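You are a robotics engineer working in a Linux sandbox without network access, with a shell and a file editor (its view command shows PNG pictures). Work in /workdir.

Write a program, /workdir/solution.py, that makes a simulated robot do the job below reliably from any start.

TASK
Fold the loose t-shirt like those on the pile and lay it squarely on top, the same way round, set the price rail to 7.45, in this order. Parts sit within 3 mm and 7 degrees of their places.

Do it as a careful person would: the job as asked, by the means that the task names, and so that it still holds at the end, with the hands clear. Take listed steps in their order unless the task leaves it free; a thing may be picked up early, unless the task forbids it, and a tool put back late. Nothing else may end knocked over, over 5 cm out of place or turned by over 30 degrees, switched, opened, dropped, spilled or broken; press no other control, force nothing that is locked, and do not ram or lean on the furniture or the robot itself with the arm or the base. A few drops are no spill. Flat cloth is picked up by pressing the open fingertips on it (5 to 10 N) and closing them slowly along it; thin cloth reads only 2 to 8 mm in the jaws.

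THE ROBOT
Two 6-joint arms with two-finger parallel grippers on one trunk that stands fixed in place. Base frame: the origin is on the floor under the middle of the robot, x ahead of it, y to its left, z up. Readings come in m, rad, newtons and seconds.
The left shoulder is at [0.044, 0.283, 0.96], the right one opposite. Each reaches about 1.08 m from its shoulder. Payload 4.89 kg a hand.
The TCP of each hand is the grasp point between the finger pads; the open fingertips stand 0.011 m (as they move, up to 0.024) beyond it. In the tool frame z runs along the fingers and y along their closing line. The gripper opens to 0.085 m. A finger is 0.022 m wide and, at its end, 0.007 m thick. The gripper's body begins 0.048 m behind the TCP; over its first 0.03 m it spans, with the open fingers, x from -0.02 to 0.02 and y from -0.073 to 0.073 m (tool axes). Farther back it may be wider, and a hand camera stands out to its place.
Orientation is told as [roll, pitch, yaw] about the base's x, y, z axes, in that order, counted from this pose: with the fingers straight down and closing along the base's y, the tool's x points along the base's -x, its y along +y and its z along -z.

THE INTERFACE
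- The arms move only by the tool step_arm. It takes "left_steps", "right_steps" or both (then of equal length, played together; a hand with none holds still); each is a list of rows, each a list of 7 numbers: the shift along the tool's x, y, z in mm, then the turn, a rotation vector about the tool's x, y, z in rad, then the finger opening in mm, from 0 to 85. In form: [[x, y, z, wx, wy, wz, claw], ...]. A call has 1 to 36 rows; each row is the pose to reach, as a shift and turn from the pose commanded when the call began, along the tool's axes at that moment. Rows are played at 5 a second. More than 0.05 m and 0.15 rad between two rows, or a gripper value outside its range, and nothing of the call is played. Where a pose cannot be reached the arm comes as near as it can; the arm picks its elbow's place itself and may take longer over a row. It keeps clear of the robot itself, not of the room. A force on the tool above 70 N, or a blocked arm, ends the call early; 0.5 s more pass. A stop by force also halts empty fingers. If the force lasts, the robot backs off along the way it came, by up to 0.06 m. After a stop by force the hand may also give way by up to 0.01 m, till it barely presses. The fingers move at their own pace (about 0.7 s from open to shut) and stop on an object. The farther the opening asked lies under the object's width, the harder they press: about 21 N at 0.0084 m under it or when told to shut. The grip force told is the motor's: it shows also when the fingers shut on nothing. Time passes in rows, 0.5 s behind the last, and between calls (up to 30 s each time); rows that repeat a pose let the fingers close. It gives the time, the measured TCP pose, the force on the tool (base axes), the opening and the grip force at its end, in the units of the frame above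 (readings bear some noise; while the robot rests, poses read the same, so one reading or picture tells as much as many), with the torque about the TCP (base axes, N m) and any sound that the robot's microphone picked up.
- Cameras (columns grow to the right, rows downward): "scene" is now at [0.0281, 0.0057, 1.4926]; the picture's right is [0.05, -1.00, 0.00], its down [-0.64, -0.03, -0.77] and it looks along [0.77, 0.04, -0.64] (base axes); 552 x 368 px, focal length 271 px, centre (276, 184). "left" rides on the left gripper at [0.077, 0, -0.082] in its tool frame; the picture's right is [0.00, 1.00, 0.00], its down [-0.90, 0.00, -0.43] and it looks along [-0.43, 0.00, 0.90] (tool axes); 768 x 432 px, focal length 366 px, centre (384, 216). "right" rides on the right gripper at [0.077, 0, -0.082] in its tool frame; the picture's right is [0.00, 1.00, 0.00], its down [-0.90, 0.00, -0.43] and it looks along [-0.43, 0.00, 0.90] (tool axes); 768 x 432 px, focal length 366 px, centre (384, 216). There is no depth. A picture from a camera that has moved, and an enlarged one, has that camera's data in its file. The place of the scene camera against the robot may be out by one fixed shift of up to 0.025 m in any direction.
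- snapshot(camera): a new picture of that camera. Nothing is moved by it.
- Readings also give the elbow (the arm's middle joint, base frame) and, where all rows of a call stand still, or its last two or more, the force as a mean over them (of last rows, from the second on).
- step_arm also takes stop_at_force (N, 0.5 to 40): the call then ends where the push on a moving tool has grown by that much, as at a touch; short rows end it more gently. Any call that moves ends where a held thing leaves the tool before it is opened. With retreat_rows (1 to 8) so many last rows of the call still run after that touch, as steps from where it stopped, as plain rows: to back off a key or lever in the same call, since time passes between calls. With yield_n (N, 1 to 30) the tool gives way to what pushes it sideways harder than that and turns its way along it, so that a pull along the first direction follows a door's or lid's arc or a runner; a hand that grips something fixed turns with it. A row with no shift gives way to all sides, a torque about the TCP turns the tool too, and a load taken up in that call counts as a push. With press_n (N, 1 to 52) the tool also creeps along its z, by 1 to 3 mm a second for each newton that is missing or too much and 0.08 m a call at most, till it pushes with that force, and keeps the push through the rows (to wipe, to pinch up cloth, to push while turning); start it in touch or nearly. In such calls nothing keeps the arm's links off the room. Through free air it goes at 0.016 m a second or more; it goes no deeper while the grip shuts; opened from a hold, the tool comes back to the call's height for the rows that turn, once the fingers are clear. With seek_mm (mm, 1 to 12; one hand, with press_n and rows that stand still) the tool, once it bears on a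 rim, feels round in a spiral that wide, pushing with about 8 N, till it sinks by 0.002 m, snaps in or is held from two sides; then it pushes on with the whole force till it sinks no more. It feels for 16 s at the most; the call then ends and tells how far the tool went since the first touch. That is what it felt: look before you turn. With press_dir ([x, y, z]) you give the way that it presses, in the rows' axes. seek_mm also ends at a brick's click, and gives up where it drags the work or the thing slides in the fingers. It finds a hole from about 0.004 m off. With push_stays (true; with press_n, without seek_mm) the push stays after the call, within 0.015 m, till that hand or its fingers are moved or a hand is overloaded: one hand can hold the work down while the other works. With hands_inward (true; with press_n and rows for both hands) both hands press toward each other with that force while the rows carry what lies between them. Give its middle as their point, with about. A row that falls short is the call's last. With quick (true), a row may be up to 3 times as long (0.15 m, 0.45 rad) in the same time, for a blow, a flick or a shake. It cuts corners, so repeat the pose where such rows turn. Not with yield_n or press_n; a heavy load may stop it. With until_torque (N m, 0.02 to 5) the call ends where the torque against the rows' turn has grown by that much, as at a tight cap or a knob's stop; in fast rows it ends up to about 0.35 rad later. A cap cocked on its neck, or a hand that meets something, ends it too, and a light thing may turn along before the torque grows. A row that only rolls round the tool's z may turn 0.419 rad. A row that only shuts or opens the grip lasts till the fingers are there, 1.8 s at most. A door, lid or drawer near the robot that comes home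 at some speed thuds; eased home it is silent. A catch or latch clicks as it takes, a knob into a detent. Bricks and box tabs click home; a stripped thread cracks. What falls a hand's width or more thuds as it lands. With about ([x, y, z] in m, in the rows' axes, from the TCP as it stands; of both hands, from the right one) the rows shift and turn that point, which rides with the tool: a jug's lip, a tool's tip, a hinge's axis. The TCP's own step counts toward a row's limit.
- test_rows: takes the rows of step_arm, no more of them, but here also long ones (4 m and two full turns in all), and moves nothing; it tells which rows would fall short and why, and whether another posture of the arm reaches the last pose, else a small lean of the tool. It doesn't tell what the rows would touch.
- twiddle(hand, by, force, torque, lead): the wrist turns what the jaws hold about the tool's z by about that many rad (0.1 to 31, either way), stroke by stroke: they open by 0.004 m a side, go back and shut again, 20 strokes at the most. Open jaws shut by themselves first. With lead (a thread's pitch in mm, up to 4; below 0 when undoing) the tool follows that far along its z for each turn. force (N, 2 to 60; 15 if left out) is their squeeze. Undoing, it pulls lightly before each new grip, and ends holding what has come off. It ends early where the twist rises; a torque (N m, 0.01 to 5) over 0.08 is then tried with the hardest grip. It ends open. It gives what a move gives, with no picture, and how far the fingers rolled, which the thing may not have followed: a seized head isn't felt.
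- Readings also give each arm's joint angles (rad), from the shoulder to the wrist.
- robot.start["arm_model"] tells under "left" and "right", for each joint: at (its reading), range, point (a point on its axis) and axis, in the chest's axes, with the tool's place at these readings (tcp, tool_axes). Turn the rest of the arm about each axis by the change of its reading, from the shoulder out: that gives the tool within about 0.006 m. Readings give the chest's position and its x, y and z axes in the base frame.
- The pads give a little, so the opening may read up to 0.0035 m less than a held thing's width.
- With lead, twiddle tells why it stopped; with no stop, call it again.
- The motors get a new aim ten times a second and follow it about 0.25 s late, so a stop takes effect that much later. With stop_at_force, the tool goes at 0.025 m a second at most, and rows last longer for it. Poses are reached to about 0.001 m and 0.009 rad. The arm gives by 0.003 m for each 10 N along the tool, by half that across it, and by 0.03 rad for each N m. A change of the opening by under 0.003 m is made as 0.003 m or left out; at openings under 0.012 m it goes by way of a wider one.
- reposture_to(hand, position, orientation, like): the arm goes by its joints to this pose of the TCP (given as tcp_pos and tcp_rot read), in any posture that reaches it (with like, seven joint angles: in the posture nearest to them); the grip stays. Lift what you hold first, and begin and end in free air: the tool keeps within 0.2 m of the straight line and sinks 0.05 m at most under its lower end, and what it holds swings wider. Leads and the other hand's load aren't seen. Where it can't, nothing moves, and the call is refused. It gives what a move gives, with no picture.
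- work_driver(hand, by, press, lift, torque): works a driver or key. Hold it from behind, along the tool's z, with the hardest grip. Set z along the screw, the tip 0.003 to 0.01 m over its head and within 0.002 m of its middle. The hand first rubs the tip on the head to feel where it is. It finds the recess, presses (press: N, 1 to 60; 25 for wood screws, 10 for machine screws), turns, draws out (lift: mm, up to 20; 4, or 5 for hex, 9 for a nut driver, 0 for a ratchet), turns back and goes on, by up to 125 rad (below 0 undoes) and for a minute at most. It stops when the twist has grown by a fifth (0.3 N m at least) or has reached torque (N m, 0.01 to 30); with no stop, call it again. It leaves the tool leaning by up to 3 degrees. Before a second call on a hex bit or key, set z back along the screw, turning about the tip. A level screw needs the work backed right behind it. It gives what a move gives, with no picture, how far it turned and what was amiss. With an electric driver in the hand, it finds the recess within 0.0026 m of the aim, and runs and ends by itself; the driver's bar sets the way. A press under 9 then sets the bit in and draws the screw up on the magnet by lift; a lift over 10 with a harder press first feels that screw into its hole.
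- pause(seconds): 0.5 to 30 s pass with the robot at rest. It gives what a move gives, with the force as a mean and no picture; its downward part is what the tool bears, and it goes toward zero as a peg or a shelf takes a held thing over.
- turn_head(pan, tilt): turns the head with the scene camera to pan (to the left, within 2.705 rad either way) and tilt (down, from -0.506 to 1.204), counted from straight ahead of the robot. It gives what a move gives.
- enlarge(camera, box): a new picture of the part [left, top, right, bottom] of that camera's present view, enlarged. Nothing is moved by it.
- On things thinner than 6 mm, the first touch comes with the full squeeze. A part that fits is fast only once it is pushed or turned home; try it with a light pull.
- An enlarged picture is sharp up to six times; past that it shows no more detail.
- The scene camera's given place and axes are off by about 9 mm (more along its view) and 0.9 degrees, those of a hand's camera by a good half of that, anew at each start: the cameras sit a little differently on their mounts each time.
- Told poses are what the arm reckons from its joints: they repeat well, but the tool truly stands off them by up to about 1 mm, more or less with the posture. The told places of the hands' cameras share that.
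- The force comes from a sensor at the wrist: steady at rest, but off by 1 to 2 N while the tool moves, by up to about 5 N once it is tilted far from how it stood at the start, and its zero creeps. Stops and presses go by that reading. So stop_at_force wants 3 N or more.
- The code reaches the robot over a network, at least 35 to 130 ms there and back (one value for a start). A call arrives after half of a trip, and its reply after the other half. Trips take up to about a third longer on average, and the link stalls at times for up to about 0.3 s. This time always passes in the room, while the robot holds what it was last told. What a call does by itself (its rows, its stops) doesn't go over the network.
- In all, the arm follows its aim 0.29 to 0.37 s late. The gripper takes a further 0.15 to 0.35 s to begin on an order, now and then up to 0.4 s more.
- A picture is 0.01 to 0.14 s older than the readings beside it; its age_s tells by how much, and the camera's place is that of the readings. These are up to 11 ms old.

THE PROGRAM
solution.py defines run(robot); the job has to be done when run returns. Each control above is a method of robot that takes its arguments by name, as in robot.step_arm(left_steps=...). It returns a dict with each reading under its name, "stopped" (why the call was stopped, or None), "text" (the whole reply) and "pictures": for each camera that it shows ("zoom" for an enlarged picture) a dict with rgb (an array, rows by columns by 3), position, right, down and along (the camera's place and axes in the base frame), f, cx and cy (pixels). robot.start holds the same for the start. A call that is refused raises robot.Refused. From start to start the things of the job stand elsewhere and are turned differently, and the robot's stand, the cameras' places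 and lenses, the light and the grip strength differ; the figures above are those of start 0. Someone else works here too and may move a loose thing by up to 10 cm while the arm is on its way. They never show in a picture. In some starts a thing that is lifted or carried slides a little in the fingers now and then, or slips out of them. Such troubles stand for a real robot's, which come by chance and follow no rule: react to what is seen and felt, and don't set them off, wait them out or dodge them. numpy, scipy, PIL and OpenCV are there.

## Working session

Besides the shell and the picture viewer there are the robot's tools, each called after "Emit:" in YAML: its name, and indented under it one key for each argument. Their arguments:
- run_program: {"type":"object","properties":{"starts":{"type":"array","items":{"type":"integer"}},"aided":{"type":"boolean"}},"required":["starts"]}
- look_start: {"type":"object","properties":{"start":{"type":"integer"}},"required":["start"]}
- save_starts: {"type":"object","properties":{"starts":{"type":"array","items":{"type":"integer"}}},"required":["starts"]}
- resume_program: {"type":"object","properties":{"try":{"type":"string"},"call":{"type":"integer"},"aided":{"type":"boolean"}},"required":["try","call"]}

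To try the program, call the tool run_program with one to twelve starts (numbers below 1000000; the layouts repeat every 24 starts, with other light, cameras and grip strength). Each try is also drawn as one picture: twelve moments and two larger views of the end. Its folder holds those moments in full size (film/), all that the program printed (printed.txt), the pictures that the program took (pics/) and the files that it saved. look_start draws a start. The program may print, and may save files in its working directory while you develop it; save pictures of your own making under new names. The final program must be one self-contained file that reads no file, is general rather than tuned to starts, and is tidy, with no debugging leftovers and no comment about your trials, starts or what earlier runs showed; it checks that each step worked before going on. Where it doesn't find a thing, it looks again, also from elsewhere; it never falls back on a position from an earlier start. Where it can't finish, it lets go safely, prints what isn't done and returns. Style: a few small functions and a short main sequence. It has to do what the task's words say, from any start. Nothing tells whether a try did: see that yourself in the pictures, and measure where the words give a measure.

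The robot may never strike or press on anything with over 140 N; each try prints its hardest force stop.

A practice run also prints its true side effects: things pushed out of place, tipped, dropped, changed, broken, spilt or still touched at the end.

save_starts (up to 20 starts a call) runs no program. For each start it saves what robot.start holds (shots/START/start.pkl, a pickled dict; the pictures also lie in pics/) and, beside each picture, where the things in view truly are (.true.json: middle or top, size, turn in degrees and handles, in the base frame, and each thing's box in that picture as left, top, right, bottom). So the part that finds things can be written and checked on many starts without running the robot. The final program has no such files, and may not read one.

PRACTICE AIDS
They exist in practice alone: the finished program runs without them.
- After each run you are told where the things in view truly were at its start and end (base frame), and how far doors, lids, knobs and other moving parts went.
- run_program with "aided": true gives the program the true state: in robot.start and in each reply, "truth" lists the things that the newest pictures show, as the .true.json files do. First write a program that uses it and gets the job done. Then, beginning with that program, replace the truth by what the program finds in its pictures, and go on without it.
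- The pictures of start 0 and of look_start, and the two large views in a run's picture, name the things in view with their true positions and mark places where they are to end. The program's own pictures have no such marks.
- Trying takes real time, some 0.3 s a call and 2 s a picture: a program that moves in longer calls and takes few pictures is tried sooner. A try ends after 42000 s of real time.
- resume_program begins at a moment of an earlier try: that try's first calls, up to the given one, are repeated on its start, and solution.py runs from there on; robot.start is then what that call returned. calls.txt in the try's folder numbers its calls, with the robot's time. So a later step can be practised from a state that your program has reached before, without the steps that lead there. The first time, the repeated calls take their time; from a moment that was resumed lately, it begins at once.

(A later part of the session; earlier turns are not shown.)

```bash
cd /workdir && cat src/a_motion.py && cat dev/pq.py && cat dev/build.sh && cat dev/g13.py
```

```text
"""Fold the loose t-shirt, lay it on the pile and set the price rail to 7.45.

Points are in the robot's base frame, except that heights count from the table top.
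"""
from collections import namedtuple
from itertools import product

import cv2
import numpy as np
from numpy import radians
from scipy import ndimage
from scipy.optimize import least_squares
from scipy.spatial.transform import Rotation


class Failed(Exception):
    """A step could not be done."""


# ---------------------------------------------------------------- geometry

UP = np.array([0.0, 0.0, 1.0])
SIDES = {'left': 1, 'right': -1}
ARM_BASE = {'left': np.array([0.06, 0.42]), 'right': np.array([0.06, -0.42])}
PARKED = {'left': np.array([0.57, 0.68, 0.26]), 'right': np.array([0.57, -0.58, 0.26])}
SHOULDER_HEIGHT = 0.96
ROUGH_TABLE_HEIGHT = 0.74  # the cameras are calibrated to it; the arms measure the true height by touch
FINGERS_DOWN = np.diag([-1.0, 1.0, -1.0])
FINGERTIP = 0.0235  # how far the shut fingertips stand beyond the TCP


def about(axis, angle):
    return Rotation.from_euler(axis, angle).as_matrix()


def wrapped(angle, period=2 * np.pi):
    return (angle + period / 2) % period - period / 2


def bearing(vector):
    return np.arctan2(vector[1], vector[0])


def aim(heading=0.0, pitch=0.0, roll=0.0, spin=0.0):
    """Tool axes: fingers down and spun, then tipped leftward by roll and forward by pitch."""
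    return about('z', heading) @ about('y', -pitch) @ about('x', roll) @ about('z', spin) @ FINGERS_DOWN


class Place:
    """A level frame on the table: u runs ahead along its angle, v to the left."""

    def __init__(self, xy, angle):
        self.xy, self.angle = np.array(xy[:2], float), angle
        self.u, self.v = about('z', angle).T[:2]

    def __call__(self, u=0.0, v=0.0, height=0.0):
        return np.array([*self.xy, height]) + u * self.u + v * self.v

    def points(self, local):
        return local @ np.array([self.u, self.v, UP]) + self()

    def toward(self, other, share):
        return Place(self.xy + share * (other.xy - self.xy), self.angle + share * (other.angle - self.angle))

    def near(self, other, distance, degrees):
        return np.linalg.norm(self.xy - other.xy) < distance and abs(self.angle - other.angle) < radians(degrees)


def placed(point, at, angle):
    """The place, turned by angle, whose own point (u, v) lies at the given spot."""
    return Place(np.array(at) - Place((0, 0), angle)(*point)[:2], angle)


class Pose(namedtuple('Pose', 'tip axes opening')):
    """A hand: where its fingertips are when shut, its tool axes and its opening in mm."""

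    def moved(self, by):
        return self._replace(tip=self.tip + by)

    def opened(self, opening):
        return self._replace(opening=opening)

    @property
    def tcp(self):
        return self.tip - FINGERTIP * self.axes[:, 2]


def drawn_back(opening):
    """How far the fingertips stand behind where they are when shut."""
    return 0.0125 * (opening / 85) ** 2


def touching(point, axes, opening=0):
    """The pose in which the lowest edge of the fingertips is at the point."""
    edge = 0.010 * np.clip(-3 * axes[2, 0], -1, 1)
    return Pose(point + axes @ [-edge, 0, drawn_back(opening)], axes, opening)


# ---------------------------------------------------------------- moving the arms

def tilt_and_yaw(hand, pose):
    """The tool's tilt and its yaw, the latter within the range of the last joint."""
    fingers = pose.axes[:, 2]
    tilt = np.cross(-UP, fingers)
    tilt *= np.arccos(np.clip(-fingers[2], -1, 1)) / (np.linalg.norm(tilt) + 1e-12)
    level = Rotation.from_rotvec(-tilt).as_matrix() @ pose.axes @ FINGERS_DOWN
    outward = bearing(pose.tip[:2] - ARM_BASE[hand])
    return np.array([*tilt[:2], outward + wrapped(bearing(level[:, 0]) - outward)])


def blend(hand, a, b, share):
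    x, y, yaw = (1 - share) * tilt_and_yaw(hand, a) + share * tilt_and_yaw(hand, b)
    axes = Rotation.from_rotvec([x, y, 0]).as_matrix() @ aim(yaw)
    return Pose(a.tip + share * (b.tip - a.tip), axes, a.opening + share * (b.opening - a.opening))


class Arms:
    """Plays poses on the two arms and keeps track of where they are."""

    def __init__(self, robot):
        self.robot, self.table, self.reply = robot, ROUGH_TABLE_HEIGHT, robot.start
        self.pose = {hand: self.measured(hand, min(85, self.width(hand))) for hand in SIDES}

    def width(self, hand):
        return 1000 * self.reply[hand + '_width']

    def measured(self, hand, opening=0):
        axes = Rotation.from_euler('xyz', self.reply[hand + '_tcp_rot']).as_matrix() @ FINGERS_DOWN
        return Pose(self.reply[hand + '_tcp_pos'] + FINGERTIP * axes[:, 2] - self.table * UP, axes, opening)

    def reaches(self, hand, pose):
        """Whether the pose leaves the elbow a little bent."""
        fingers = pose.axes[:, 2]
        wrist = pose.tcp - 0.242 * fingers - [*ARM_BASE[hand], SHOULDER_HEIGHT - self.table]
        out = np.linalg.norm(wrist[:2])
        plane = bearing(wrist) + SIDES[hand] * np.arcsin(0.134 / out)
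        link = np.array([-fingers[2], fingers[:2] @ [np.cos(plane), np.sin(plane)]])
        return np.linalg.norm([np.sqrt(out ** 2 - 0.134 ** 2), wrist[2]] - 0.1 * link / np.linalg.norm(link)) < 0.798

    def least_pitch(self, hand, poses_at, most=38):
        """The smallest pitch at which all the poses that go with it are within reach."""
        return next((pitch for pitch in radians(np.arange(most + 1))
                     if all(self.reaches(hand, pose) for pose in poses_at(pitch))), radians(most))

    def go(self, stops, step=0.045, **options):
        """Takes the hands through the stops (each a dict of poses by hand); tells whether they arrived."""
        now = {hand: self.pose[hand] for stop in stops for hand in stop}
        rows = []
        for stop in stops:
            goal = {**now, **stop}
            shift = max(np.linalg.norm(goal[h].tcp - now[h].tcp) for h in now)
            turn = max(np.linalg.norm(tilt_and_yaw(h, goal[h]) - tilt_and_yaw(h, now[h])) for h in now)
            count = 1 + int(max(shift / step, turn / 0.14))
            rows += [{h: blend(h, now[h], goal[h], i / count) for h in now} for i in range(1, count + 1)]
            now = goal
        return all(self.play(rows[i:i + 36], **options) for i in range(0, len(rows), 36))

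    def move(self, hand, *poses, **options):
        return self.go([{hand: pose} for pose in poses], **options)

    def play(self, rows, **options):
        steps = {}
        for hand in rows[0]:
            start = self.pose[hand]
            steps[hand + '_steps'] = [[*(1000 * start.axes.T @ (row[hand].tcp - start.tcp)).tolist(),
                                       *Rotation.from_matrix(start.axes.T @ row[hand].axes).as_rotvec().tolist(),
                                       float(row[hand].opening)] for row in rows]
        self.reply = self.robot.step_arm(**steps, **options)
        arrived = not self.reply['stopped']
        for hand, goal in rows[-1].items():
            actual = self.measured(hand, goal.opening)
            miss = np.linalg.norm(actual.tip - goal.tip)
            arrived = arrived and miss < (0.04 if 'press_n' in options else 0.015)
            self.pose[hand] = goal if arrived and 'press_n' not in options else actual
        return arrived

    def lift(self, height=0.12, hands=SIDES):
        """Raises those of the hands that are lower than the height."""
        for _ in range(3):
            low = {h: self.pose[h].moved((height - self.pose[h].tip[2]) * UP) for h in hands
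                   if self.pose[h].tip[2] < height - 0.01}
            if not low or self.go([low]):
                return

    def let_go(self, hands=SIDES):
        self.play([{h: self.pose[h].opened(min(85, max(30, self.width(h) + 12))) for h in hands}] * 3)
        self.lift(hands=hands)

    def park(self):
        """Takes both hands out of the scene camera's view of the table."""
        for _ in range(3):
            self.lift()
            away = {h: Pose(tip, aim(), self.pose[h].opening) for h, tip in PARKED.items()
                    if np.linalg.norm(self.pose[h].tip - tip) > 0.02}
            if not away or self.go([away]):
                return


def carried(pose, start, now):
    """The pose that goes along with a thing as it moves from start to now."""
    turn = about('z', now.angle - start.angle)
    return Pose(now() + turn @ (pose.tip - start()), turn @ pose.axes, pose.opening)


def shifted(poses, by):
    return {hand: pose.moved(by) for hand, pose in poses.items()}


def opened(poses, opening):
    return {hand: pose.opened(opening) for hand, pose in poses.items()}


import sys,importlib.util,numpy as np,time,json,glob,os
spec=importlib.util.spec_from_file_location('s',sys.argv[1]); S=importlib.util.module_from_spec(spec); spec.loader.exec_module(S)
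spec=importlib.util.spec_from_file_location('n','/workdir/solution.py'); N=importlib.util.module_from_spec(spec); spec.loader.exec_module(N)
rng=np.random.default_rng(0)
class A(S.Arms):
    def __init__(s): s.table=0.74; s.log=[]; s.pose={}
    def park(s): pass
    def lift(s,*a): pass
    def move(s,h,*p,**k): s.log.append((h,p[-1])); s.pose[h]=p[-1]; return True
class C:
    def cloth_has_moved(s): return False
P=lambda x,y,a:S.Place((x,y),np.radians(a))
def apply(p,a,b):
    d=b.tip-a.tip; d[2]=0; L=np.linalg.norm(d); w=d/L
    for s in np.arange(0,L,0.001):
        q=a.tip+(s+0.011)*w-p()
        if abs(q@p.u)<0.113 and abs(q@p.v)<0.09: break
    n=N.pushed(p,(q@p.u+0.003,0.77*q@p.v),(L-s+0.003)*w); k=np.sqrt((L-s)/0.07)
    return S.Place(n.xy+k*rng.normal(0,0.0045,2),n.angle+k*rng.normal(0,np.radians(3.2)))
homes=dict(enumerate(P(*h) for h in [(0.969,-0.273,-33),(0.958,-0.249,-33),(0.986,-0.197,-25),(0.992,-0.239,24),(1.03,-0.24,5),(0.896,-0.325,-4),(1.01,-0.24,10),(0.946,-0.197,30),(0.98,-0.107,-20),(1.01,-0.225,-4),(0.953,-0.143,23),(0.987,-0.204,-17),(0.974,-0.118,10),(1.03,-0.1,-25),(1.04,-0.15,25)]))
for n,home in homes.items():
    arms=A()
    if S.can_lay(arms,home): print(n,'no draw',home.xy,np.degrees(home.angle).round()); continue
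    easy=S.Place((min(home.xy[0],0.945),-0.05),np.clip(home.angle,np.radians(4),np.radians(13)))
    g=next((p for p in (home.toward(easy,s) for s in np.linspace(0,1,21)) if S.can_lay(arms,p,0.012)),easy)
    R=[];t0=time.time();sides=[];rel=[]
    for i in range(int(sys.argv[2])):
        p=S.Place(g.xy+rng.normal(0,0.004,2),g.angle+rng.normal(0,0.06)); k=0; stuck=0
        while k<7 and not p.near(home,0.025,int(sys.argv[3])):
            c=C(); c.arms=A()
            try: S.push_pile(c,p,home)
            except S.Failed: pass
            if not c.arms.log: stuck=1; break
            a,b=c.arms.log[0][1],c.arms.log[1][1]; sides.append(b.tip[1]>a.tip[1]); p=apply(p,a,b); k+=1
        R.append((k,stuck,1000*np.linalg.norm(p.xy-home.xy),abs(np.degrees(p.angle-home.angle))))
    R=np.array(R); print(n,home.xy,np.degrees(home.angle).round(),'pushes %.1f max %d stuck %d dist %.0f/%.0f ang %.0f/%.0f from right %d  %.2fs/push'%(R[:,0].mean(),R[:,0].max(),R[:,1].sum(),R[:,2].mean(),R[:,2].max(),R[:,3].mean(),R[:,3].max(),sum(sides),(time.time()-t0)/max(1,R[:,0].sum())))
cd /workdir; cat src/[a-y]_*.py > solution.py; if [ -n "$1" ]; then cat dev/hooks.py "$@" >> solution.py; else cat src/z_main.py >> solution.py; fi; python3 -m py_compile solution.py
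_lay=lay_on_pile
def lay_on_pile(cell,packet,pile,last_try):
    r=_lay(cell,packet,pile,last_try)
    if r:
        cell.arms.park(); cell.zoom(pile.xy,0.35); print('LAID',_shirt_truth(pile))
    return r
# ---------------------------------------------------------------- the job

def attempt(cell, what, step, *arguments):
    """Runs a step; where it can't be finished, lets go and says so."""
    try:
        step(cell, *arguments)
    except (Failed, cell.robot.Refused) as reason:
        cell.arms.let_go()
        print(f'Not done: {what} ({reason}).')


def run(robot):
    try:
        cell = Cell(robot)
        pockets = plan_pockets(cell)
    except (Failed, robot.Refused) as reason:
        print(f'Not done: the shirt and the price ({reason}).')
        return
    attempt(cell, 'folding the shirt onto the pile', stack_shirt)
    cell.arms.park()
```

```bash
cd /workdir && cat src/b_vision.py src/c_cell.py src/z_main.py
```

```text
# ---------------------------------------------------------------- pictures

# Colours as (log R/G, log B/G, log brightness), counted from the table's colour; each lit and in shade.
COLOURS = {'table': [(0, 0, 0), (0, 0, -0.5)], 'yellow': [(0.36, -0.87, 0.07), (0.45, -1.1, -0.5)],
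           'wood': [(0.44, -0.48, 0), (0.6, -0.6, -0.7)], 'green': [(-0.25, -0.5, -0.06), (-0.4, -0.55, -0.7)],
           'red': [(0.96, -0.26, -0.06), (1.2, -0.2, -0.7)], 'blue': [(-0.16, 0.3, 0.04), (-0.3, 0.4, -0.6)],
           'purple': [(0.5, 0.33, 0.08), (0.55, 0.4, -0.6)], 'black': [(0.21, -0.12, -0.45), (0.2, -0.1, -1.2)],
           'white': [(0.2, -0.13, 0.4), (0.2, -0.13, 0.1)]}
CELL = 0.002
RASTER = np.stack(np.meshgrid(np.arange(0.5, 1.4, CELL), np.arange(-0.7, 0.85, CELL), 0, indexing='ij'), -1)[:, :, 0]
DIRECTIONS = np.array([[np.cos(a), np.sin(a)] for a in radians(np.arange(0, 360, 7.5))])


class View:
    """A picture with the corrected place of its camera."""

    def __init__(self, picture, camera, error):
        self.picture, self.camera = picture, camera
        self.middle, self.focal = np.array([picture['cx'], picture['cy']]), picture['f']
        self.correct(error)
        light = np.log(cv2.GaussianBlur(picture['rgb'], (0, 0), 0.7).astype(np.float32) + 4)
        red, green, blue = np.moveaxis(light, -1, 0)
        self.shade = light.mean(-1)
        colour = np.stack([red - green, blue - green, self.shade], -1)
        bluish = colour[(blue - red > 0.14) & (blue - red < 0.5) & (self.shade > 4.2)]
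        weight = np.float32([1, 1, 0.3])
        kinds = np.concatenate(list(COLOURS.values()), dtype=np.float32) * weight
        colour = (colour - np.median(bluish[::5], 0)) * weight
        likeness = colour @ kinds.T - (kinds ** 2).sum(1) / 2
        likeness = np.moveaxis(np.maximum(likeness[..., ::2], likeness[..., 1::2]), -1, 0)
        self.likeliest = dict(zip(COLOURS, likeness == likeness.max(0)))
        self.beats_table = dict(zip(COLOURS, likeness > likeness[0]))

    def correct(self, error):
        axes = np.column_stack([self.picture[k] for k in ('right', 'down', 'along')])
        self.place = self.picture['position'] + axes @ error[:3] - ROUGH_TABLE_HEIGHT * UP
        self.axes = axes @ Rotation.from_rotvec(error[3:]).as_matrix()

    def pixels(self, points):
        ray = (points - self.place) @ self.axes
        return self.middle + self.focal * ray[..., :2] / np.maximum(ray[..., 2:], 0.01)

    def points(self, pixels, height=0.0):
        ray = np.column_stack([(pixels - self.middle) / self.focal, np.ones(len(pixels))]) @ self.axes.T
        return self.place + ray * (height - self.place[2]) / ray[:, 2:]

    def sample(self, image, points):
        at = (self.pixels(points) - 0.5).astype(np.float32)
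        return cv2.remap(image.astype(np.float32), at[..., 0], at[..., 1], cv2.INTER_LINEAR)

    def mask(self, colour):
        """Where the colour shows, up to the middle of its blurred edge against the table."""
        core = ndimage.binary_opening(self.likeliest[colour])
        return core | ndimage.binary_dilation(core, iterations=3, mask=self.beats_table[colour])

    def painted(self, colour):
        """Where the colour shows, together with white signs printed on it."""
        mask = self.mask(colour)
        signs = self.mask('white') & ndimage.binary_dilation(mask, iterations=6)
        return ndimage.binary_closing(mask | signs, iterations=2)

    def covered_by(self, points):
        hull = cv2.convexHull(np.clip(self.pixels(points), -2e4, 2e4).astype(np.int32))
        return cv2.fillConvexPoly(np.zeros(self.shade.shape, np.uint8), hull, 1) > 0


def blobs(mask, neck=2, least=60):
    """The pixels of each patch of the mask; patches that touch by a thin neck are told apart."""
    cores, count = ndimage.label(ndimage.binary_erosion(mask, iterations=neck))
    if not count:
        return []
    distance, nearest = ndimage.distance_transform_edt(cores == 0, return_indices=True)
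    owner = cores[tuple(nearest)] * (mask & (distance < 2.5 * neck))
    sizes = np.bincount(owner.ravel())
    return [np.argwhere(owner == k)[:, ::-1] + 0.5 for k in 1 + np.argsort(-sizes[1:])[:8] if sizes[k] >= least]


def prism(outline, low, high):
    return np.array([(u, v, h) for u, v in outline for h in (low, high)])


def block(length, width, low, high):
    return prism([(a * length / 2, b * width / 2) for a in (-1, 1) for b in (-1, 1)], low, high)


def size_ratio(view, pixels, shape):
    """How large the patch is against the shape, were that to stand in its place."""
    there = view.points(pixels.mean(0, keepdims=True), shape[:, 2].mean())[0]
    expected = view.pixels(Place(there, 0).points(shape))
    return np.sqrt(np.prod(np.ptp(pixels, axis=0) / np.ptp(expected, axis=0)))


def fit(view, pixels, shape, angles):
    """Places a shape, turned near one of the angles, so that its outline hugs the pixels; gives misfit and place."""
    extent = (pixels @ DIRECTIONS.T).max(0)
    middle = view.points(pixels.mean(0, keepdims=True), shape[:, 2].mean())[0]
    size = np.linalg.norm(middle - view.place) / view.focal

    def gaps(x):
        gap = (view.pixels(Place(x[:2], x[2]).points(shape)) @ DIRECTIONS.T).max(0) - extent
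        return gap - np.clip(gap.mean(), -1.5, 1.0)

    fits = [least_squares(gaps, [*placed(shape.mean(0)[:2], middle[:2], a).xy, a], loss='soft_l1', x_scale=[1, 1, 20],
                          bounds=([-9, -9, a - 0.8], [9, 9, a + 0.8])) for a in angles]
    best = min(fits, key=lambda f: f.cost)
    return size * np.abs(best.fun).mean(), Place(best.x[:2], best.x[2])


# ---------------------------------------------------------------- calibrating the cameras

def bare_table(view):
    return view.sample(view.mask('table'), RASTER) > 0.5


def mottling(view):
    """The fine pattern of the bare table top from above, and where it is seen."""
    bare = cv2.erode(bare_table(view).astype(np.float32), np.ones((7, 7)))
    shade = view.sample(view.shade, RASTER) * bare
    fine, coarse = (cv2.GaussianBlur(shade, (0, 0), s) / (cv2.GaussianBlur(bare, (0, 0), s) + 1e-6) for s in (1, 5))
    return np.clip(fine - coarse, -0.02, 0.02) * bare, bare


def same_spots(first, second, reach, size=48):
    """Pairs of points at which two rasters of mottling show the same patch of table."""
    both, pairs = first[1] * second[1] > 0, []
    for i in range(reach, both.shape[0] - size - reach, size // 2):
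        for j in range(reach, both.shape[1] - size - reach, size // 2):
            patch = np.s_[i:i + size, j:j + size]
            if both[patch].mean() < 0.6:
                continue
            around = second[0][i - reach:i + size + reach, j - reach:j + size + reach]
            score = cv2.matchTemplate(around, first[0][patch], cv2.TM_CCOEFF_NORMED)
            p, q = np.unravel_index(score.argmax(), score.shape)
            if score[p, q] > 0.5 and 0 < p < 2 * reach and 0 < q < 2 * reach:
                peak = [(a - c) / (2 * (a - 2 * b + c)) for a, b, c in (score[p - 1:p + 2, q], score[p, q - 1:q + 2])]
                here = RASTER[patch][both[patch]].mean(0)
                pairs.append([here, here + CELL * np.array([p + peak[0] - reach, q + peak[1] - reach, 0])])
    return np.array(pairs).reshape(-1, 2, 3)


def calibrate(views):
    """The errors of the camera mounts that make all views agree on the table top, if they can be told."""
    spread = np.repeat([0.005, 0.009, 0.02, 0.016], 3)
    x = np.zeros(12)

    def disagreement(x):
        for view in views:
            view.correct(x[:6] if view.camera == 'right' else x[6:])
        gaps = [1000 * (a.points(p) - b.points(q))[:, :2].ravel() for a, p, b, q in links]
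        return np.concatenate([x / spread] + gaps)

    for reach in (36, 4):
        rasters, links = [mottling(view) for view in views], []
        for i, a in enumerate(views):
            for j, b in enumerate(views[:i]):
                pairs = same_spots(rasters[i], rasters[j], reach)
                links.append((a, a.pixels(pairs[:, 0]), b, b.pixels(pairs[:, 1])))
        for loss in ('soft_l1', 'cauchy'):
            x = least_squares(disagreement, x, loss=loss, x_scale=spread).x
        disagreement(x)
    if min(sum(len(p) for a, p, b, _ in links if (a.camera == b.camera) == same) for same in (True, False)) < 30:
        return {}
    return {'right': x[:6], 'scene': x[6:]}


def table_edges(views):
    """The x of the table's near edge and the y of its right edge, from views taken over the table."""
    top = ndimage.binary_opening(sum(bare_table(view) for view in views) > 0, iterations=2)
    parts = ndimage.label(top)[0]
    top = parts == 1 + np.bincount(parts.ravel())[1:].argmax()
    near = RASTER[top.argmax(0)[top.any(0)], 0, 0]
    right = RASTER[0, top.argmax(1)[top.any(1)], 1]
    return [np.median(edge[edge < np.percentile(edge, 15) + 0.008]) - CELL / 2 for edge in (near, right)]


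# ---------------------------------------------------------------- the work place

Sighting = namedtuple('Sighting', 'misfit place kind')
SHIRT_SIDE, RAIL_SIDE = (0.83, 0.25), (0.8, -0.23)
LOOKOUTS = [Pose(np.array([0.66, 0.08, 0.39]), aim(radians(20), radians(12)), 85),
            Pose(np.array([0.62, -0.25, 0.32]), aim(), 85),
            Pose(np.array([0.74, -0.28, 0.30]), aim(radians(90)), 85),
            Pose(np.array([0.74, -0.12, 0.30]), aim(radians(-90)), 85)]


class Cell:
    """The robot at its table: the arms, the calibrated cameras and what is known of the table."""

    def __init__(self, robot):
        self.robot, self.arms = robot, Arms(robot)
        self.errors = dict.fromkeys(('right', 'scene'), np.zeros(6))
        self.last_seen = self.pile_outline = None
        robot.turn_head(pan=0.0, tilt=0.7)
        self.overview = self.snapshot('scene')
        views = []
        for lower in (0.0, 0.06):
            views += [self.overlook(SHIRT_SIDE), self.overlook(RAIL_SIDE)]
            views += [self.look_from(pose.moved(-lower * UP)) for pose in LOOKOUTS]
            self.errors.update(calibrate(views))
            if self.errors['right'].any():
                break
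        else:
            raise Failed('the cameras could not be calibrated')
        self.near_edge, self.right_edge = table_edges(views[-2:])
        self.top = np.array([[x, y, 0] for x in (self.near_edge, 1.25) for y in (self.right_edge, 0.8)])
        self.feel_table()

    def snapshot(self, camera):
        return View(self.robot.snapshot(camera=camera)['pictures'][camera], camera, self.errors[camera])

    def zoom(self, xy, span=0.8):
        half = span * self.overview.focal * np.array([1 / 2, 1 / 3])
        middle = np.clip(self.overview.pixels(np.array([*xy[:2], 0])), half, 2 * self.overview.middle - half)
        box = np.concatenate([middle - half, middle + half]).astype(int).tolist()
        return View(self.robot.enlarge(camera='scene', box=box)['pictures']['zoom'], 'scene', self.errors['scene'])

    def overlook(self, xy, span=0.8):
        """An enlarged scene picture with the hands out of the way."""
        self.arms.park()
        self.last_seen = self.zoom(xy, span), xy, span
        return self.last_seen[0]

    def cloth_has_moved(self):
        """Whether cloth now lies where the last overlook showed bare table."""
        before, xy, span = self.last_seen
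        bare = ndimage.binary_erosion(before.mask('table'), iterations=4)
        return np.sum(bare & self.zoom(xy, span).mask('yellow')) > 300

    def look_from(self, pose):
        self.arms.move('right', pose, pose)
        return self.snapshot('right')

    def survey(self):
        """Views of the right half of the table, each taken only when the ones before were not enough."""
        yield self.overlook(RAIL_SIDE)
        for pose in LOOKOUTS[::-1]:
            yield self.look_from(pose)

    def free_spot(self, allowed, near, room):
        """The allowed spot of bare table that has room around it, is well off the edges and is nearest to a point."""
        bare = bare_table(self.overlook(RAIL_SIDE))
        x, y = RASTER[..., 0], RASTER[..., 1]
        clear = CELL * ndimage.distance_transform_edt(bare | (x < self.near_edge + 0.005))
        margin = np.minimum(x - self.near_edge, y - self.right_edge)
        allowed = allowed & (margin > 0.04) & (x < 0.88)
        cost = np.hypot(x - near[0], y - near[1]) + 60 * np.maximum(room - clear, 0) + 8 * np.maximum(0.1 - margin, 0)
        return RASTER[allowed][cost[allowed].argmin()]

    def feel_table(self):
        arms = self.arms
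        spot = self.free_spot(RASTER[..., 1] < 0.05, near=RAIL_SIDE, room=0.06)
        arms.move('right', Pose(spot + 0.12 * UP, aim(), 0), Pose(spot + 0.025 * UP, aim(), 0))
        arms.move('right', Pose(spot - 0.025 * UP, aim(), 0), step=0.002, stop_at_force=3)
        if not arms.reply['stopped']:
            raise Failed('the table top was not felt')
        arms.table += arms.pose['right'].tip[2] + 0.0003 * arms.reply['right_contact_force'][2]
        arms.pose = {hand: arms.measured(hand, pose.opening) for hand, pose in arms.pose.items()}
        arms.lift()

    def sightings(self, view, colour, shapes, angles, worst):
        """All fair matches of the shapes, given by kind, to the patches of the colour on the table."""
        mask = view.painted(colour) & view.covered_by(np.vstack([self.top, self.top + 0.055 * UP]))
        matches = [Sighting(*fit(view, pixels, shape, angles), kind) for pixels in blobs(mask, 2) + blobs(mask, 5)
                   for kind, shape in shapes.items() if 0.6 < size_ratio(view, pixels, shape) < 1.7]
        return [match for match in matches if match.misfit < worst]

    def find(self, views, colour, shape, angles, good):
        """The place of a thing by the first view that shows it well, else by the best of them, or None."""
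        seen = []
        for view in views:
            seen += self.sightings(view, colour, {colour: shape}, angles, 2 * good)
            if any(match.misfit < good for match in seen):
                break
        return min(seen, key=lambda match: match.misfit).place if seen else None


# ---------------------------------------------------------------- the job

def attempt(cell, what, step, *arguments):
    """Runs a step; where it can't be finished, lets go and says so."""
    try:
        step(cell, *arguments)
    except (Failed, cell.robot.Refused) as reason:
        cell.arms.let_go()
        print(f'Not done: {what} ({reason}).')


def run(robot):
    try:
        cell = Cell(robot)
        pockets = plan_pockets(cell)
    except (Failed, robot.Refused) as reason:
        print(f'Not done: the shirt and the price ({reason}).')
        return
    attempt(cell, 'folding the shirt onto the pile', stack_shirt)
    attempt(cell, 'setting the price', set_price, pockets)
    cell.arms.park()
```

```bash
cd /workdir && cat src/d_shirt.py
```

```text
# ---------------------------------------------------------------- handling cloth

def vee(frame, u, height, pitch=0, opening=0, apart=0.031):
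    """Both hands at u, leaning outward so that they can come close together, their jaws closing along u."""
    axes = {hand: aim(frame.angle, radians(pitch), radians(-30 * side), -np.pi / 2) for hand, side in SIDES.items()}
    return {hand: Pose(frame(u, side * apart, height), axes[hand], opening) for hand, side in SIDES.items()}


def approach(cell, poses):
    """Brings the hands to just above the poses; tells whether they are there and the cloth still lies as seen."""
    cell.arms.lift()
    cell.arms.go([shifted(poses, 0.09 * UP)])
    return cell.arms.go([shifted(poses, 0.008 * UP)]) and not cell.cloth_has_moved()


def slide(cell, hand, point, heading, path, settle=4):
    """Presses the open fingertips on a thing for so many rows, then draws it along a path of places."""
    arms = cell.arms

    def poses_at(pitch):
        return [carried(touching(point, aim(heading, pitch), 85), path[0], place) for place in path]

    there = approach(cell, {hand: poses_at(arms.least_pitch(hand, poses_at))[0]})
    if there:
        places = [path[0]] * settle
        for a, b in zip(path, path[1:]):
            count = 1 + int(max(np.linalg.norm(b.xy - a.xy) / 0.015, abs(b.angle - a.angle) / 0.135))
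            places += [a.toward(b, i / count) for i in range(1, count + 1)]
        arms.play([{hand: carried(arms.pose[hand], path[0], place)} for place in (places + path[-1:])[:36]], press_n=10)
    arms.lift()
    return there


def pinch(cell, poses, toward):
    """Presses the open fingertips on the cloth and shuts them along it, toward the finger that stands still."""
    arms = cell.arms
    if not approach(cell, poses):
        return False
    arms.play([{h: arms.pose[h].moved(toward[h] * share * pose.opening / 2000).opened((1 - share) * pose.opening)
                for h, pose in poses.items()} for share in (0, 0, 0, 1 / 3, 2 / 3, 1, 1, 1)], press_n=7)
    return holds_cloth(arms)


def holds_cloth(arms, thicker_than=1.5):
    return all(arms.width(hand) > thicker_than for hand in SIDES)


def release(arms, wipes):
    """Opens the jaws, wipes each hand as given, to lay the edge flat or slip out of it, and rises."""
    path = [(share, 0) for share in (0, 0.5, 0.5, 0.67, 0.83, 1)] + [(1, up) for up in (0.02, 0.05, 0.08)]
    arms.play([{hand: arms.pose[hand].moved(share * wipe + up * UP).opened(30) for hand, wipe in wipes.items()}
               for share, up in path])


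# ---------------------------------------------------------------- folding the shirt

# Half outlines of the shirt, with u from the hem to the collar and v from its middle line.
SPREAD = [(0, 0.1665), (0.249, 0.204), (0.340, 0.259), (0.408, 0.138), (0.45, 0.052)]
FOLDED = [(-0.003, 0.088), (0.44, 0.09), (0.447, 0.055)]
CUFF_GRIP, CUFF_SLANT, HEM_GRIP = (0.318, 0.234), radians(31), (0.011, 0.1565)
PACKET_LENGTH, OVERHANG = 0.235, 0.032
SEEN_LEFTWARD = 0.007  # seen from its right, the thick packet seems to lie this much further left


def outline(left, right, thickness):
    return prism(left + [(u, -v) for u, v in right], 0.001, thickness)


STAGES = {'open': outline(SPREAD, SPREAD, 0.003), 'half': outline(SPREAD, FOLDED, 0.004),
          'strip': outline(FOLDED, FOLDED, 0.006), 'packet': block(PACKET_LENGTH, 0.185, 0.002, 0.014)}


def shirt_views(cell):
    yield cell.overlook(SHIRT_SIDE)
    yield cell.overlook(SHIRT_SIDE, 1.4)
    yield cell.look_from(LOOKOUTS[0])


def see_shirt(cell):
    """A view of the shirt, which is the leftmost yellow patch beside the pile, and its pixels."""
    for view in shirt_views(cell):
        pixel = np.linalg.norm(view.place - [*SHIRT_SIDE, 0]) / view.focal
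        cloth = view.mask('yellow') & ~view.covered_by(cell.pile_outline)
        patches = blobs(cloth, round(0.016 / pixel), 0.005 / pixel ** 2)
        if patches:
            return view, max(patches, key=lambda pixels: view.points(pixels).mean(0)[1])
    raise Failed('the shirt was not found')


def find_shirt(cell, stages, angle):
    """The shirt's place and at which of the stages of folding it is."""
    view, pixels = see_shirt(cell)
    shirt = min((Sighting(*fit(view, pixels, STAGES[stage], angle + radians([-15, 15])), stage)
                 for stage in stages), key=lambda s: s.misfit)
    if shirt.misfit > 0.02:
        raise Failed('the shirt does not lie in a shape that can be folded')
    return shirt


def crowding(shirt):
    """How far left the shirt's middle line passes the robot; the arms get in each other's way if too far."""
    return shirt(-0.32)[1]


def draw_rightward(cell, shirt, grip_v, limit, least_angle=-np.pi):
    """Pulls the shirt by its right side, swinging it about a point near the collar, until there is room to fold."""
    swing = max((crowding(shirt) - limit) / 0.87, least_angle - shirt.angle)
    pivot, angle = max((crowding(shirt) - limit) / swing - 0.32, 0.36), shirt.angle + swing
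    goal = Place((cell.near_edge + 0.025 + 0.1665 * abs(np.sin(angle)), limit + 0.32 * np.sin(angle)), angle)
    slide(cell, 'left', shirt(0.24 - 0.025 / (pivot - 0.23), grip_v, 0.004), shirt.angle - np.pi / 2, [shirt, goal])


def swung_over(shirt, side, u, v, line, share, rise):
    """Where the point (u, v) of a side is when that has turned by a share of its way about the fold line."""
    turn, flap = np.pi * share, v - line
    return shirt(u, side * (line + flap * np.cos(turn)), 0.85 * flap * np.sin(turn) + 0.002 + rise * share)


def fold_side(cell, shirt, side):
    """Takes the cuff and the hem corner of one side and folds them over the back."""
    arms = cell.arms
    before, after = (Place(shirt.xy, shirt.angle + way * side * CUFF_SLANT) for way in (1, -1))
    cuff, hem = shirt(CUFF_GRIP[0], side * CUFF_GRIP[1]), shirt(HEM_GRIP[0], side * HEM_GRIP[1])
    first = arms.least_pitch('left', lambda pitch: [touching(cuff, aim(before.angle, pitch))])
    last = arms.least_pitch('left', lambda pitch: [touching(shirt(0.33, -side * 0.05), aim(after.angle, pitch))])
    hem_axes = aim(shirt.angle, radians(20))
    grips = {'left': touching(cuff, aim(before.angle, first), 46), 'right': touching(hem, hem_axes, 46)}
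    if not pinch(cell, grips, toward={'left': -side * before.v, 'right': -side * shirt.v}):
        return arms.let_go()

    def hands_at(share):
        cuff_axes = aim(shirt.angle + side * CUFF_SLANT * np.cos(np.pi * share), first + (last - first) * share)
        cuff_rise = 0.013 if side > 0 else 0.010
        return {'left': touching(swung_over(shirt, side, 0.330, 0.214, 0.107, share, cuff_rise), cuff_axes),
                'right': touching(swung_over(shirt, side, 0.011, 0.1335, 0.088, share, 0.010), hem_axes)}

    arms.go([hands_at(share) for share in np.arange(1, 17) / 16])
    release(arms, {'left': 0.01 * UP - 0.018 * after.u, 'right': -side * 0.03 * shirt.v})


def take_hem(cell, shirt):
    """Scoops up the hem that hangs over the table's edge and shuts the jaws on its faces."""
    edge = Place((cell.near_edge, shirt.xy[1] + np.tan(shirt.angle) * (cell.near_edge - shirt.xy[0])), 0)

    def lower_finger_at(u, height, opening, pitch=70):
        poses = vee(edge, u, height, pitch, opening)
        across = np.cos(radians(pitch)) * edge.u + np.sin(radians(pitch)) * UP
        return {h: p.moved(across * opening / 2000 + drawn_back(opening) * p.axes[:, 2]) for h, p in poses.items()}

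    cell.arms.go([lower_finger_at(-0.08, 0.1, 75, 30), lower_finger_at(-0.055, -0.042, 75)])
    cell.arms.go([lower_finger_at(-0.009, -0.042, 75), lower_finger_at(-0.009, -0.002, 70)], step=0.012)
    cell.arms.play([lower_finger_at(-0.009, 0, opening) for opening in (55, 40, 25, 10, 0, 0, 0)])
    return edge if holds_cloth(cell.arms) else None


def fold_hem(cell, shirt):
    """Draws the strip back by its hem and lays the hem on the shoulders."""
    arms = cell.arms
    edge = take_hem(cell, shirt)
    if not edge:
        return arms.let_go()
    crease = Place(edge() + 0.04 * shirt.u, shirt.angle - radians(1))
    lean = max(arms.least_pitch(hand, lambda pitch: [vee(crease, 0.208, 0.05, np.degrees(pitch))[hand]], 25)
               for hand in SIDES)
    arc = [vee(Place(crease(-0.19 * np.cos(turn) - 0.007 * share), 2 * crease.angle * share), 0,
               (0.19 - 0.025 * share) * np.sin(turn) + 0.018 * share, max(np.degrees(lean), 25 - 82 * share))
           for share, turn in zip(np.linspace(0, 1, 19), np.linspace(radians(45), np.pi, 19))]
    arms.go([vee(edge, -0.012, 0.03, 65), arc[0]], step=0.015)
    arms.go(arc[1:])
    release(arms, dict.fromkeys(SIDES, 0.035 * crease.u))


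def work_line(cell):
    """The y along which both hands reach the packet's far end: further right, the further off the table is."""
    return 0.16 - 0.9 * (cell.near_edge - 0.6)


def hang_hem_over(cell, shirt, buckled):
    """Slides the strip until its hem hangs over the table's edge: by its middle to turn it, else by its hem."""
    goal = Place((cell.near_edge - OVERHANG + 0.006, work_line(cell)), -0.05 * shirt.angle)
    pull = buckled or (shirt.xy[0] > goal.xy[0] and abs(shirt.angle) < radians(7))
    slide(cell, 'left', shirt(0.07 if pull else 0.2, 0, 0.006), shirt.angle, [shirt, goal])


def fold_next(cell, sighting, last_try):
    """Slides the shirt to where its next fold can be made or, if it is there, makes that fold."""
    misfit, shirt, stage = sighting
    if stage == 'open' and crowding(shirt) > 0.24 and not last_try:
        sleeve_clears_pile = (cell.pile_outline[:, 1].max() + 0.02 + 0.259 - 0.205) / 0.66
        draw_rightward(cell, shirt, -0.13, 0.205, sleeve_clears_pile)
    elif stage == 'half' and crowding(shirt) > 0.065 and not last_try:
        draw_rightward(cell, shirt, -0.06, 0.025)
    elif stage != 'strip':
        fold_side(cell, shirt, -1 if stage == 'open' else 1)
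    elif last_try or (-0.017 < shirt.xy[0] + OVERHANG - cell.near_edge < 0.009 and abs(shirt.angle) < radians(7)):
        fold_hem(cell, shirt)
    else:
        hang_hem_over(cell, shirt, buckled=misfit > 0.008)


def fold_shirt(cell):
    """Folds both sides in and the hem up, looking after each move; gives the place of the packet."""
    shirt = find_shirt(cell, ['open'], 0)
    for stage, folded in zip(STAGES, list(STAGES)[1:]):
        for move in range(7):
            fold_next(cell, shirt, last_try=move > 3)
            shirt = find_shirt(cell, [stage, folded], shirt.place.angle)
            if shirt.kind == folded:
                break
        else:
            raise Failed('the shirt could not be picked up to fold it')
    return shirt.place


def crease_grips(crease):
    return {hand: touching(pose.tip, pose.axes, 52) for hand, pose in vee(crease, -0.018, 0, apart=0.043).items()}


def turn_packet(cell, packet):
    """Turns the folded shirt on the table until its crease points away from the robot, within reach of both hands."""
    goal = Place((cell.near_edge + 0.10, 0.19), radians(165))
    for _ in range(4):
        grips = crease_grips(Place(packet(-0.015 - PACKET_LENGTH / 2), packet.angle - np.pi))
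        if packet.angle > radians(150) and all(cell.arms.reaches(h, p.moved(0.05 * UP)) for h, p in grips.items()):
            return packet
        turn = 1.04 * (goal.angle - packet.angle)
        turned = slide(cell, 'left', packet(0, 0, 0.015), radians(-10) - turn / 2,
                       [packet, Place(goal.xy, packet.angle + turn)])
        packet = find_shirt(cell, ['packet'], goal.angle if turned else packet.angle).place
    raise Failed('the folded shirt could not be turned round')


def find_crease(cell, packet):
    """The middle of the packet's crease, with u pointing out of the packet."""
    view, pixels = see_shirt(cell)
    rough = Place(packet.xy, packet.angle - np.pi)
    u, v = ((view.points(pixels, 0.010) - rough()) @ np.array([rough.u, rough.v]).T).T
    middle = np.mean(np.percentile(v[u > u.max() - 0.05], [0.5, 99.5])) - SEEN_LEFTWARD
    left, right = (u[abs(v - middle - side * 0.06) < 0.012].max() for side in (1, -1))
    return Place(rough((left + right) / 2, middle), rough.angle + np.arctan2(right - left, 0.12))
```

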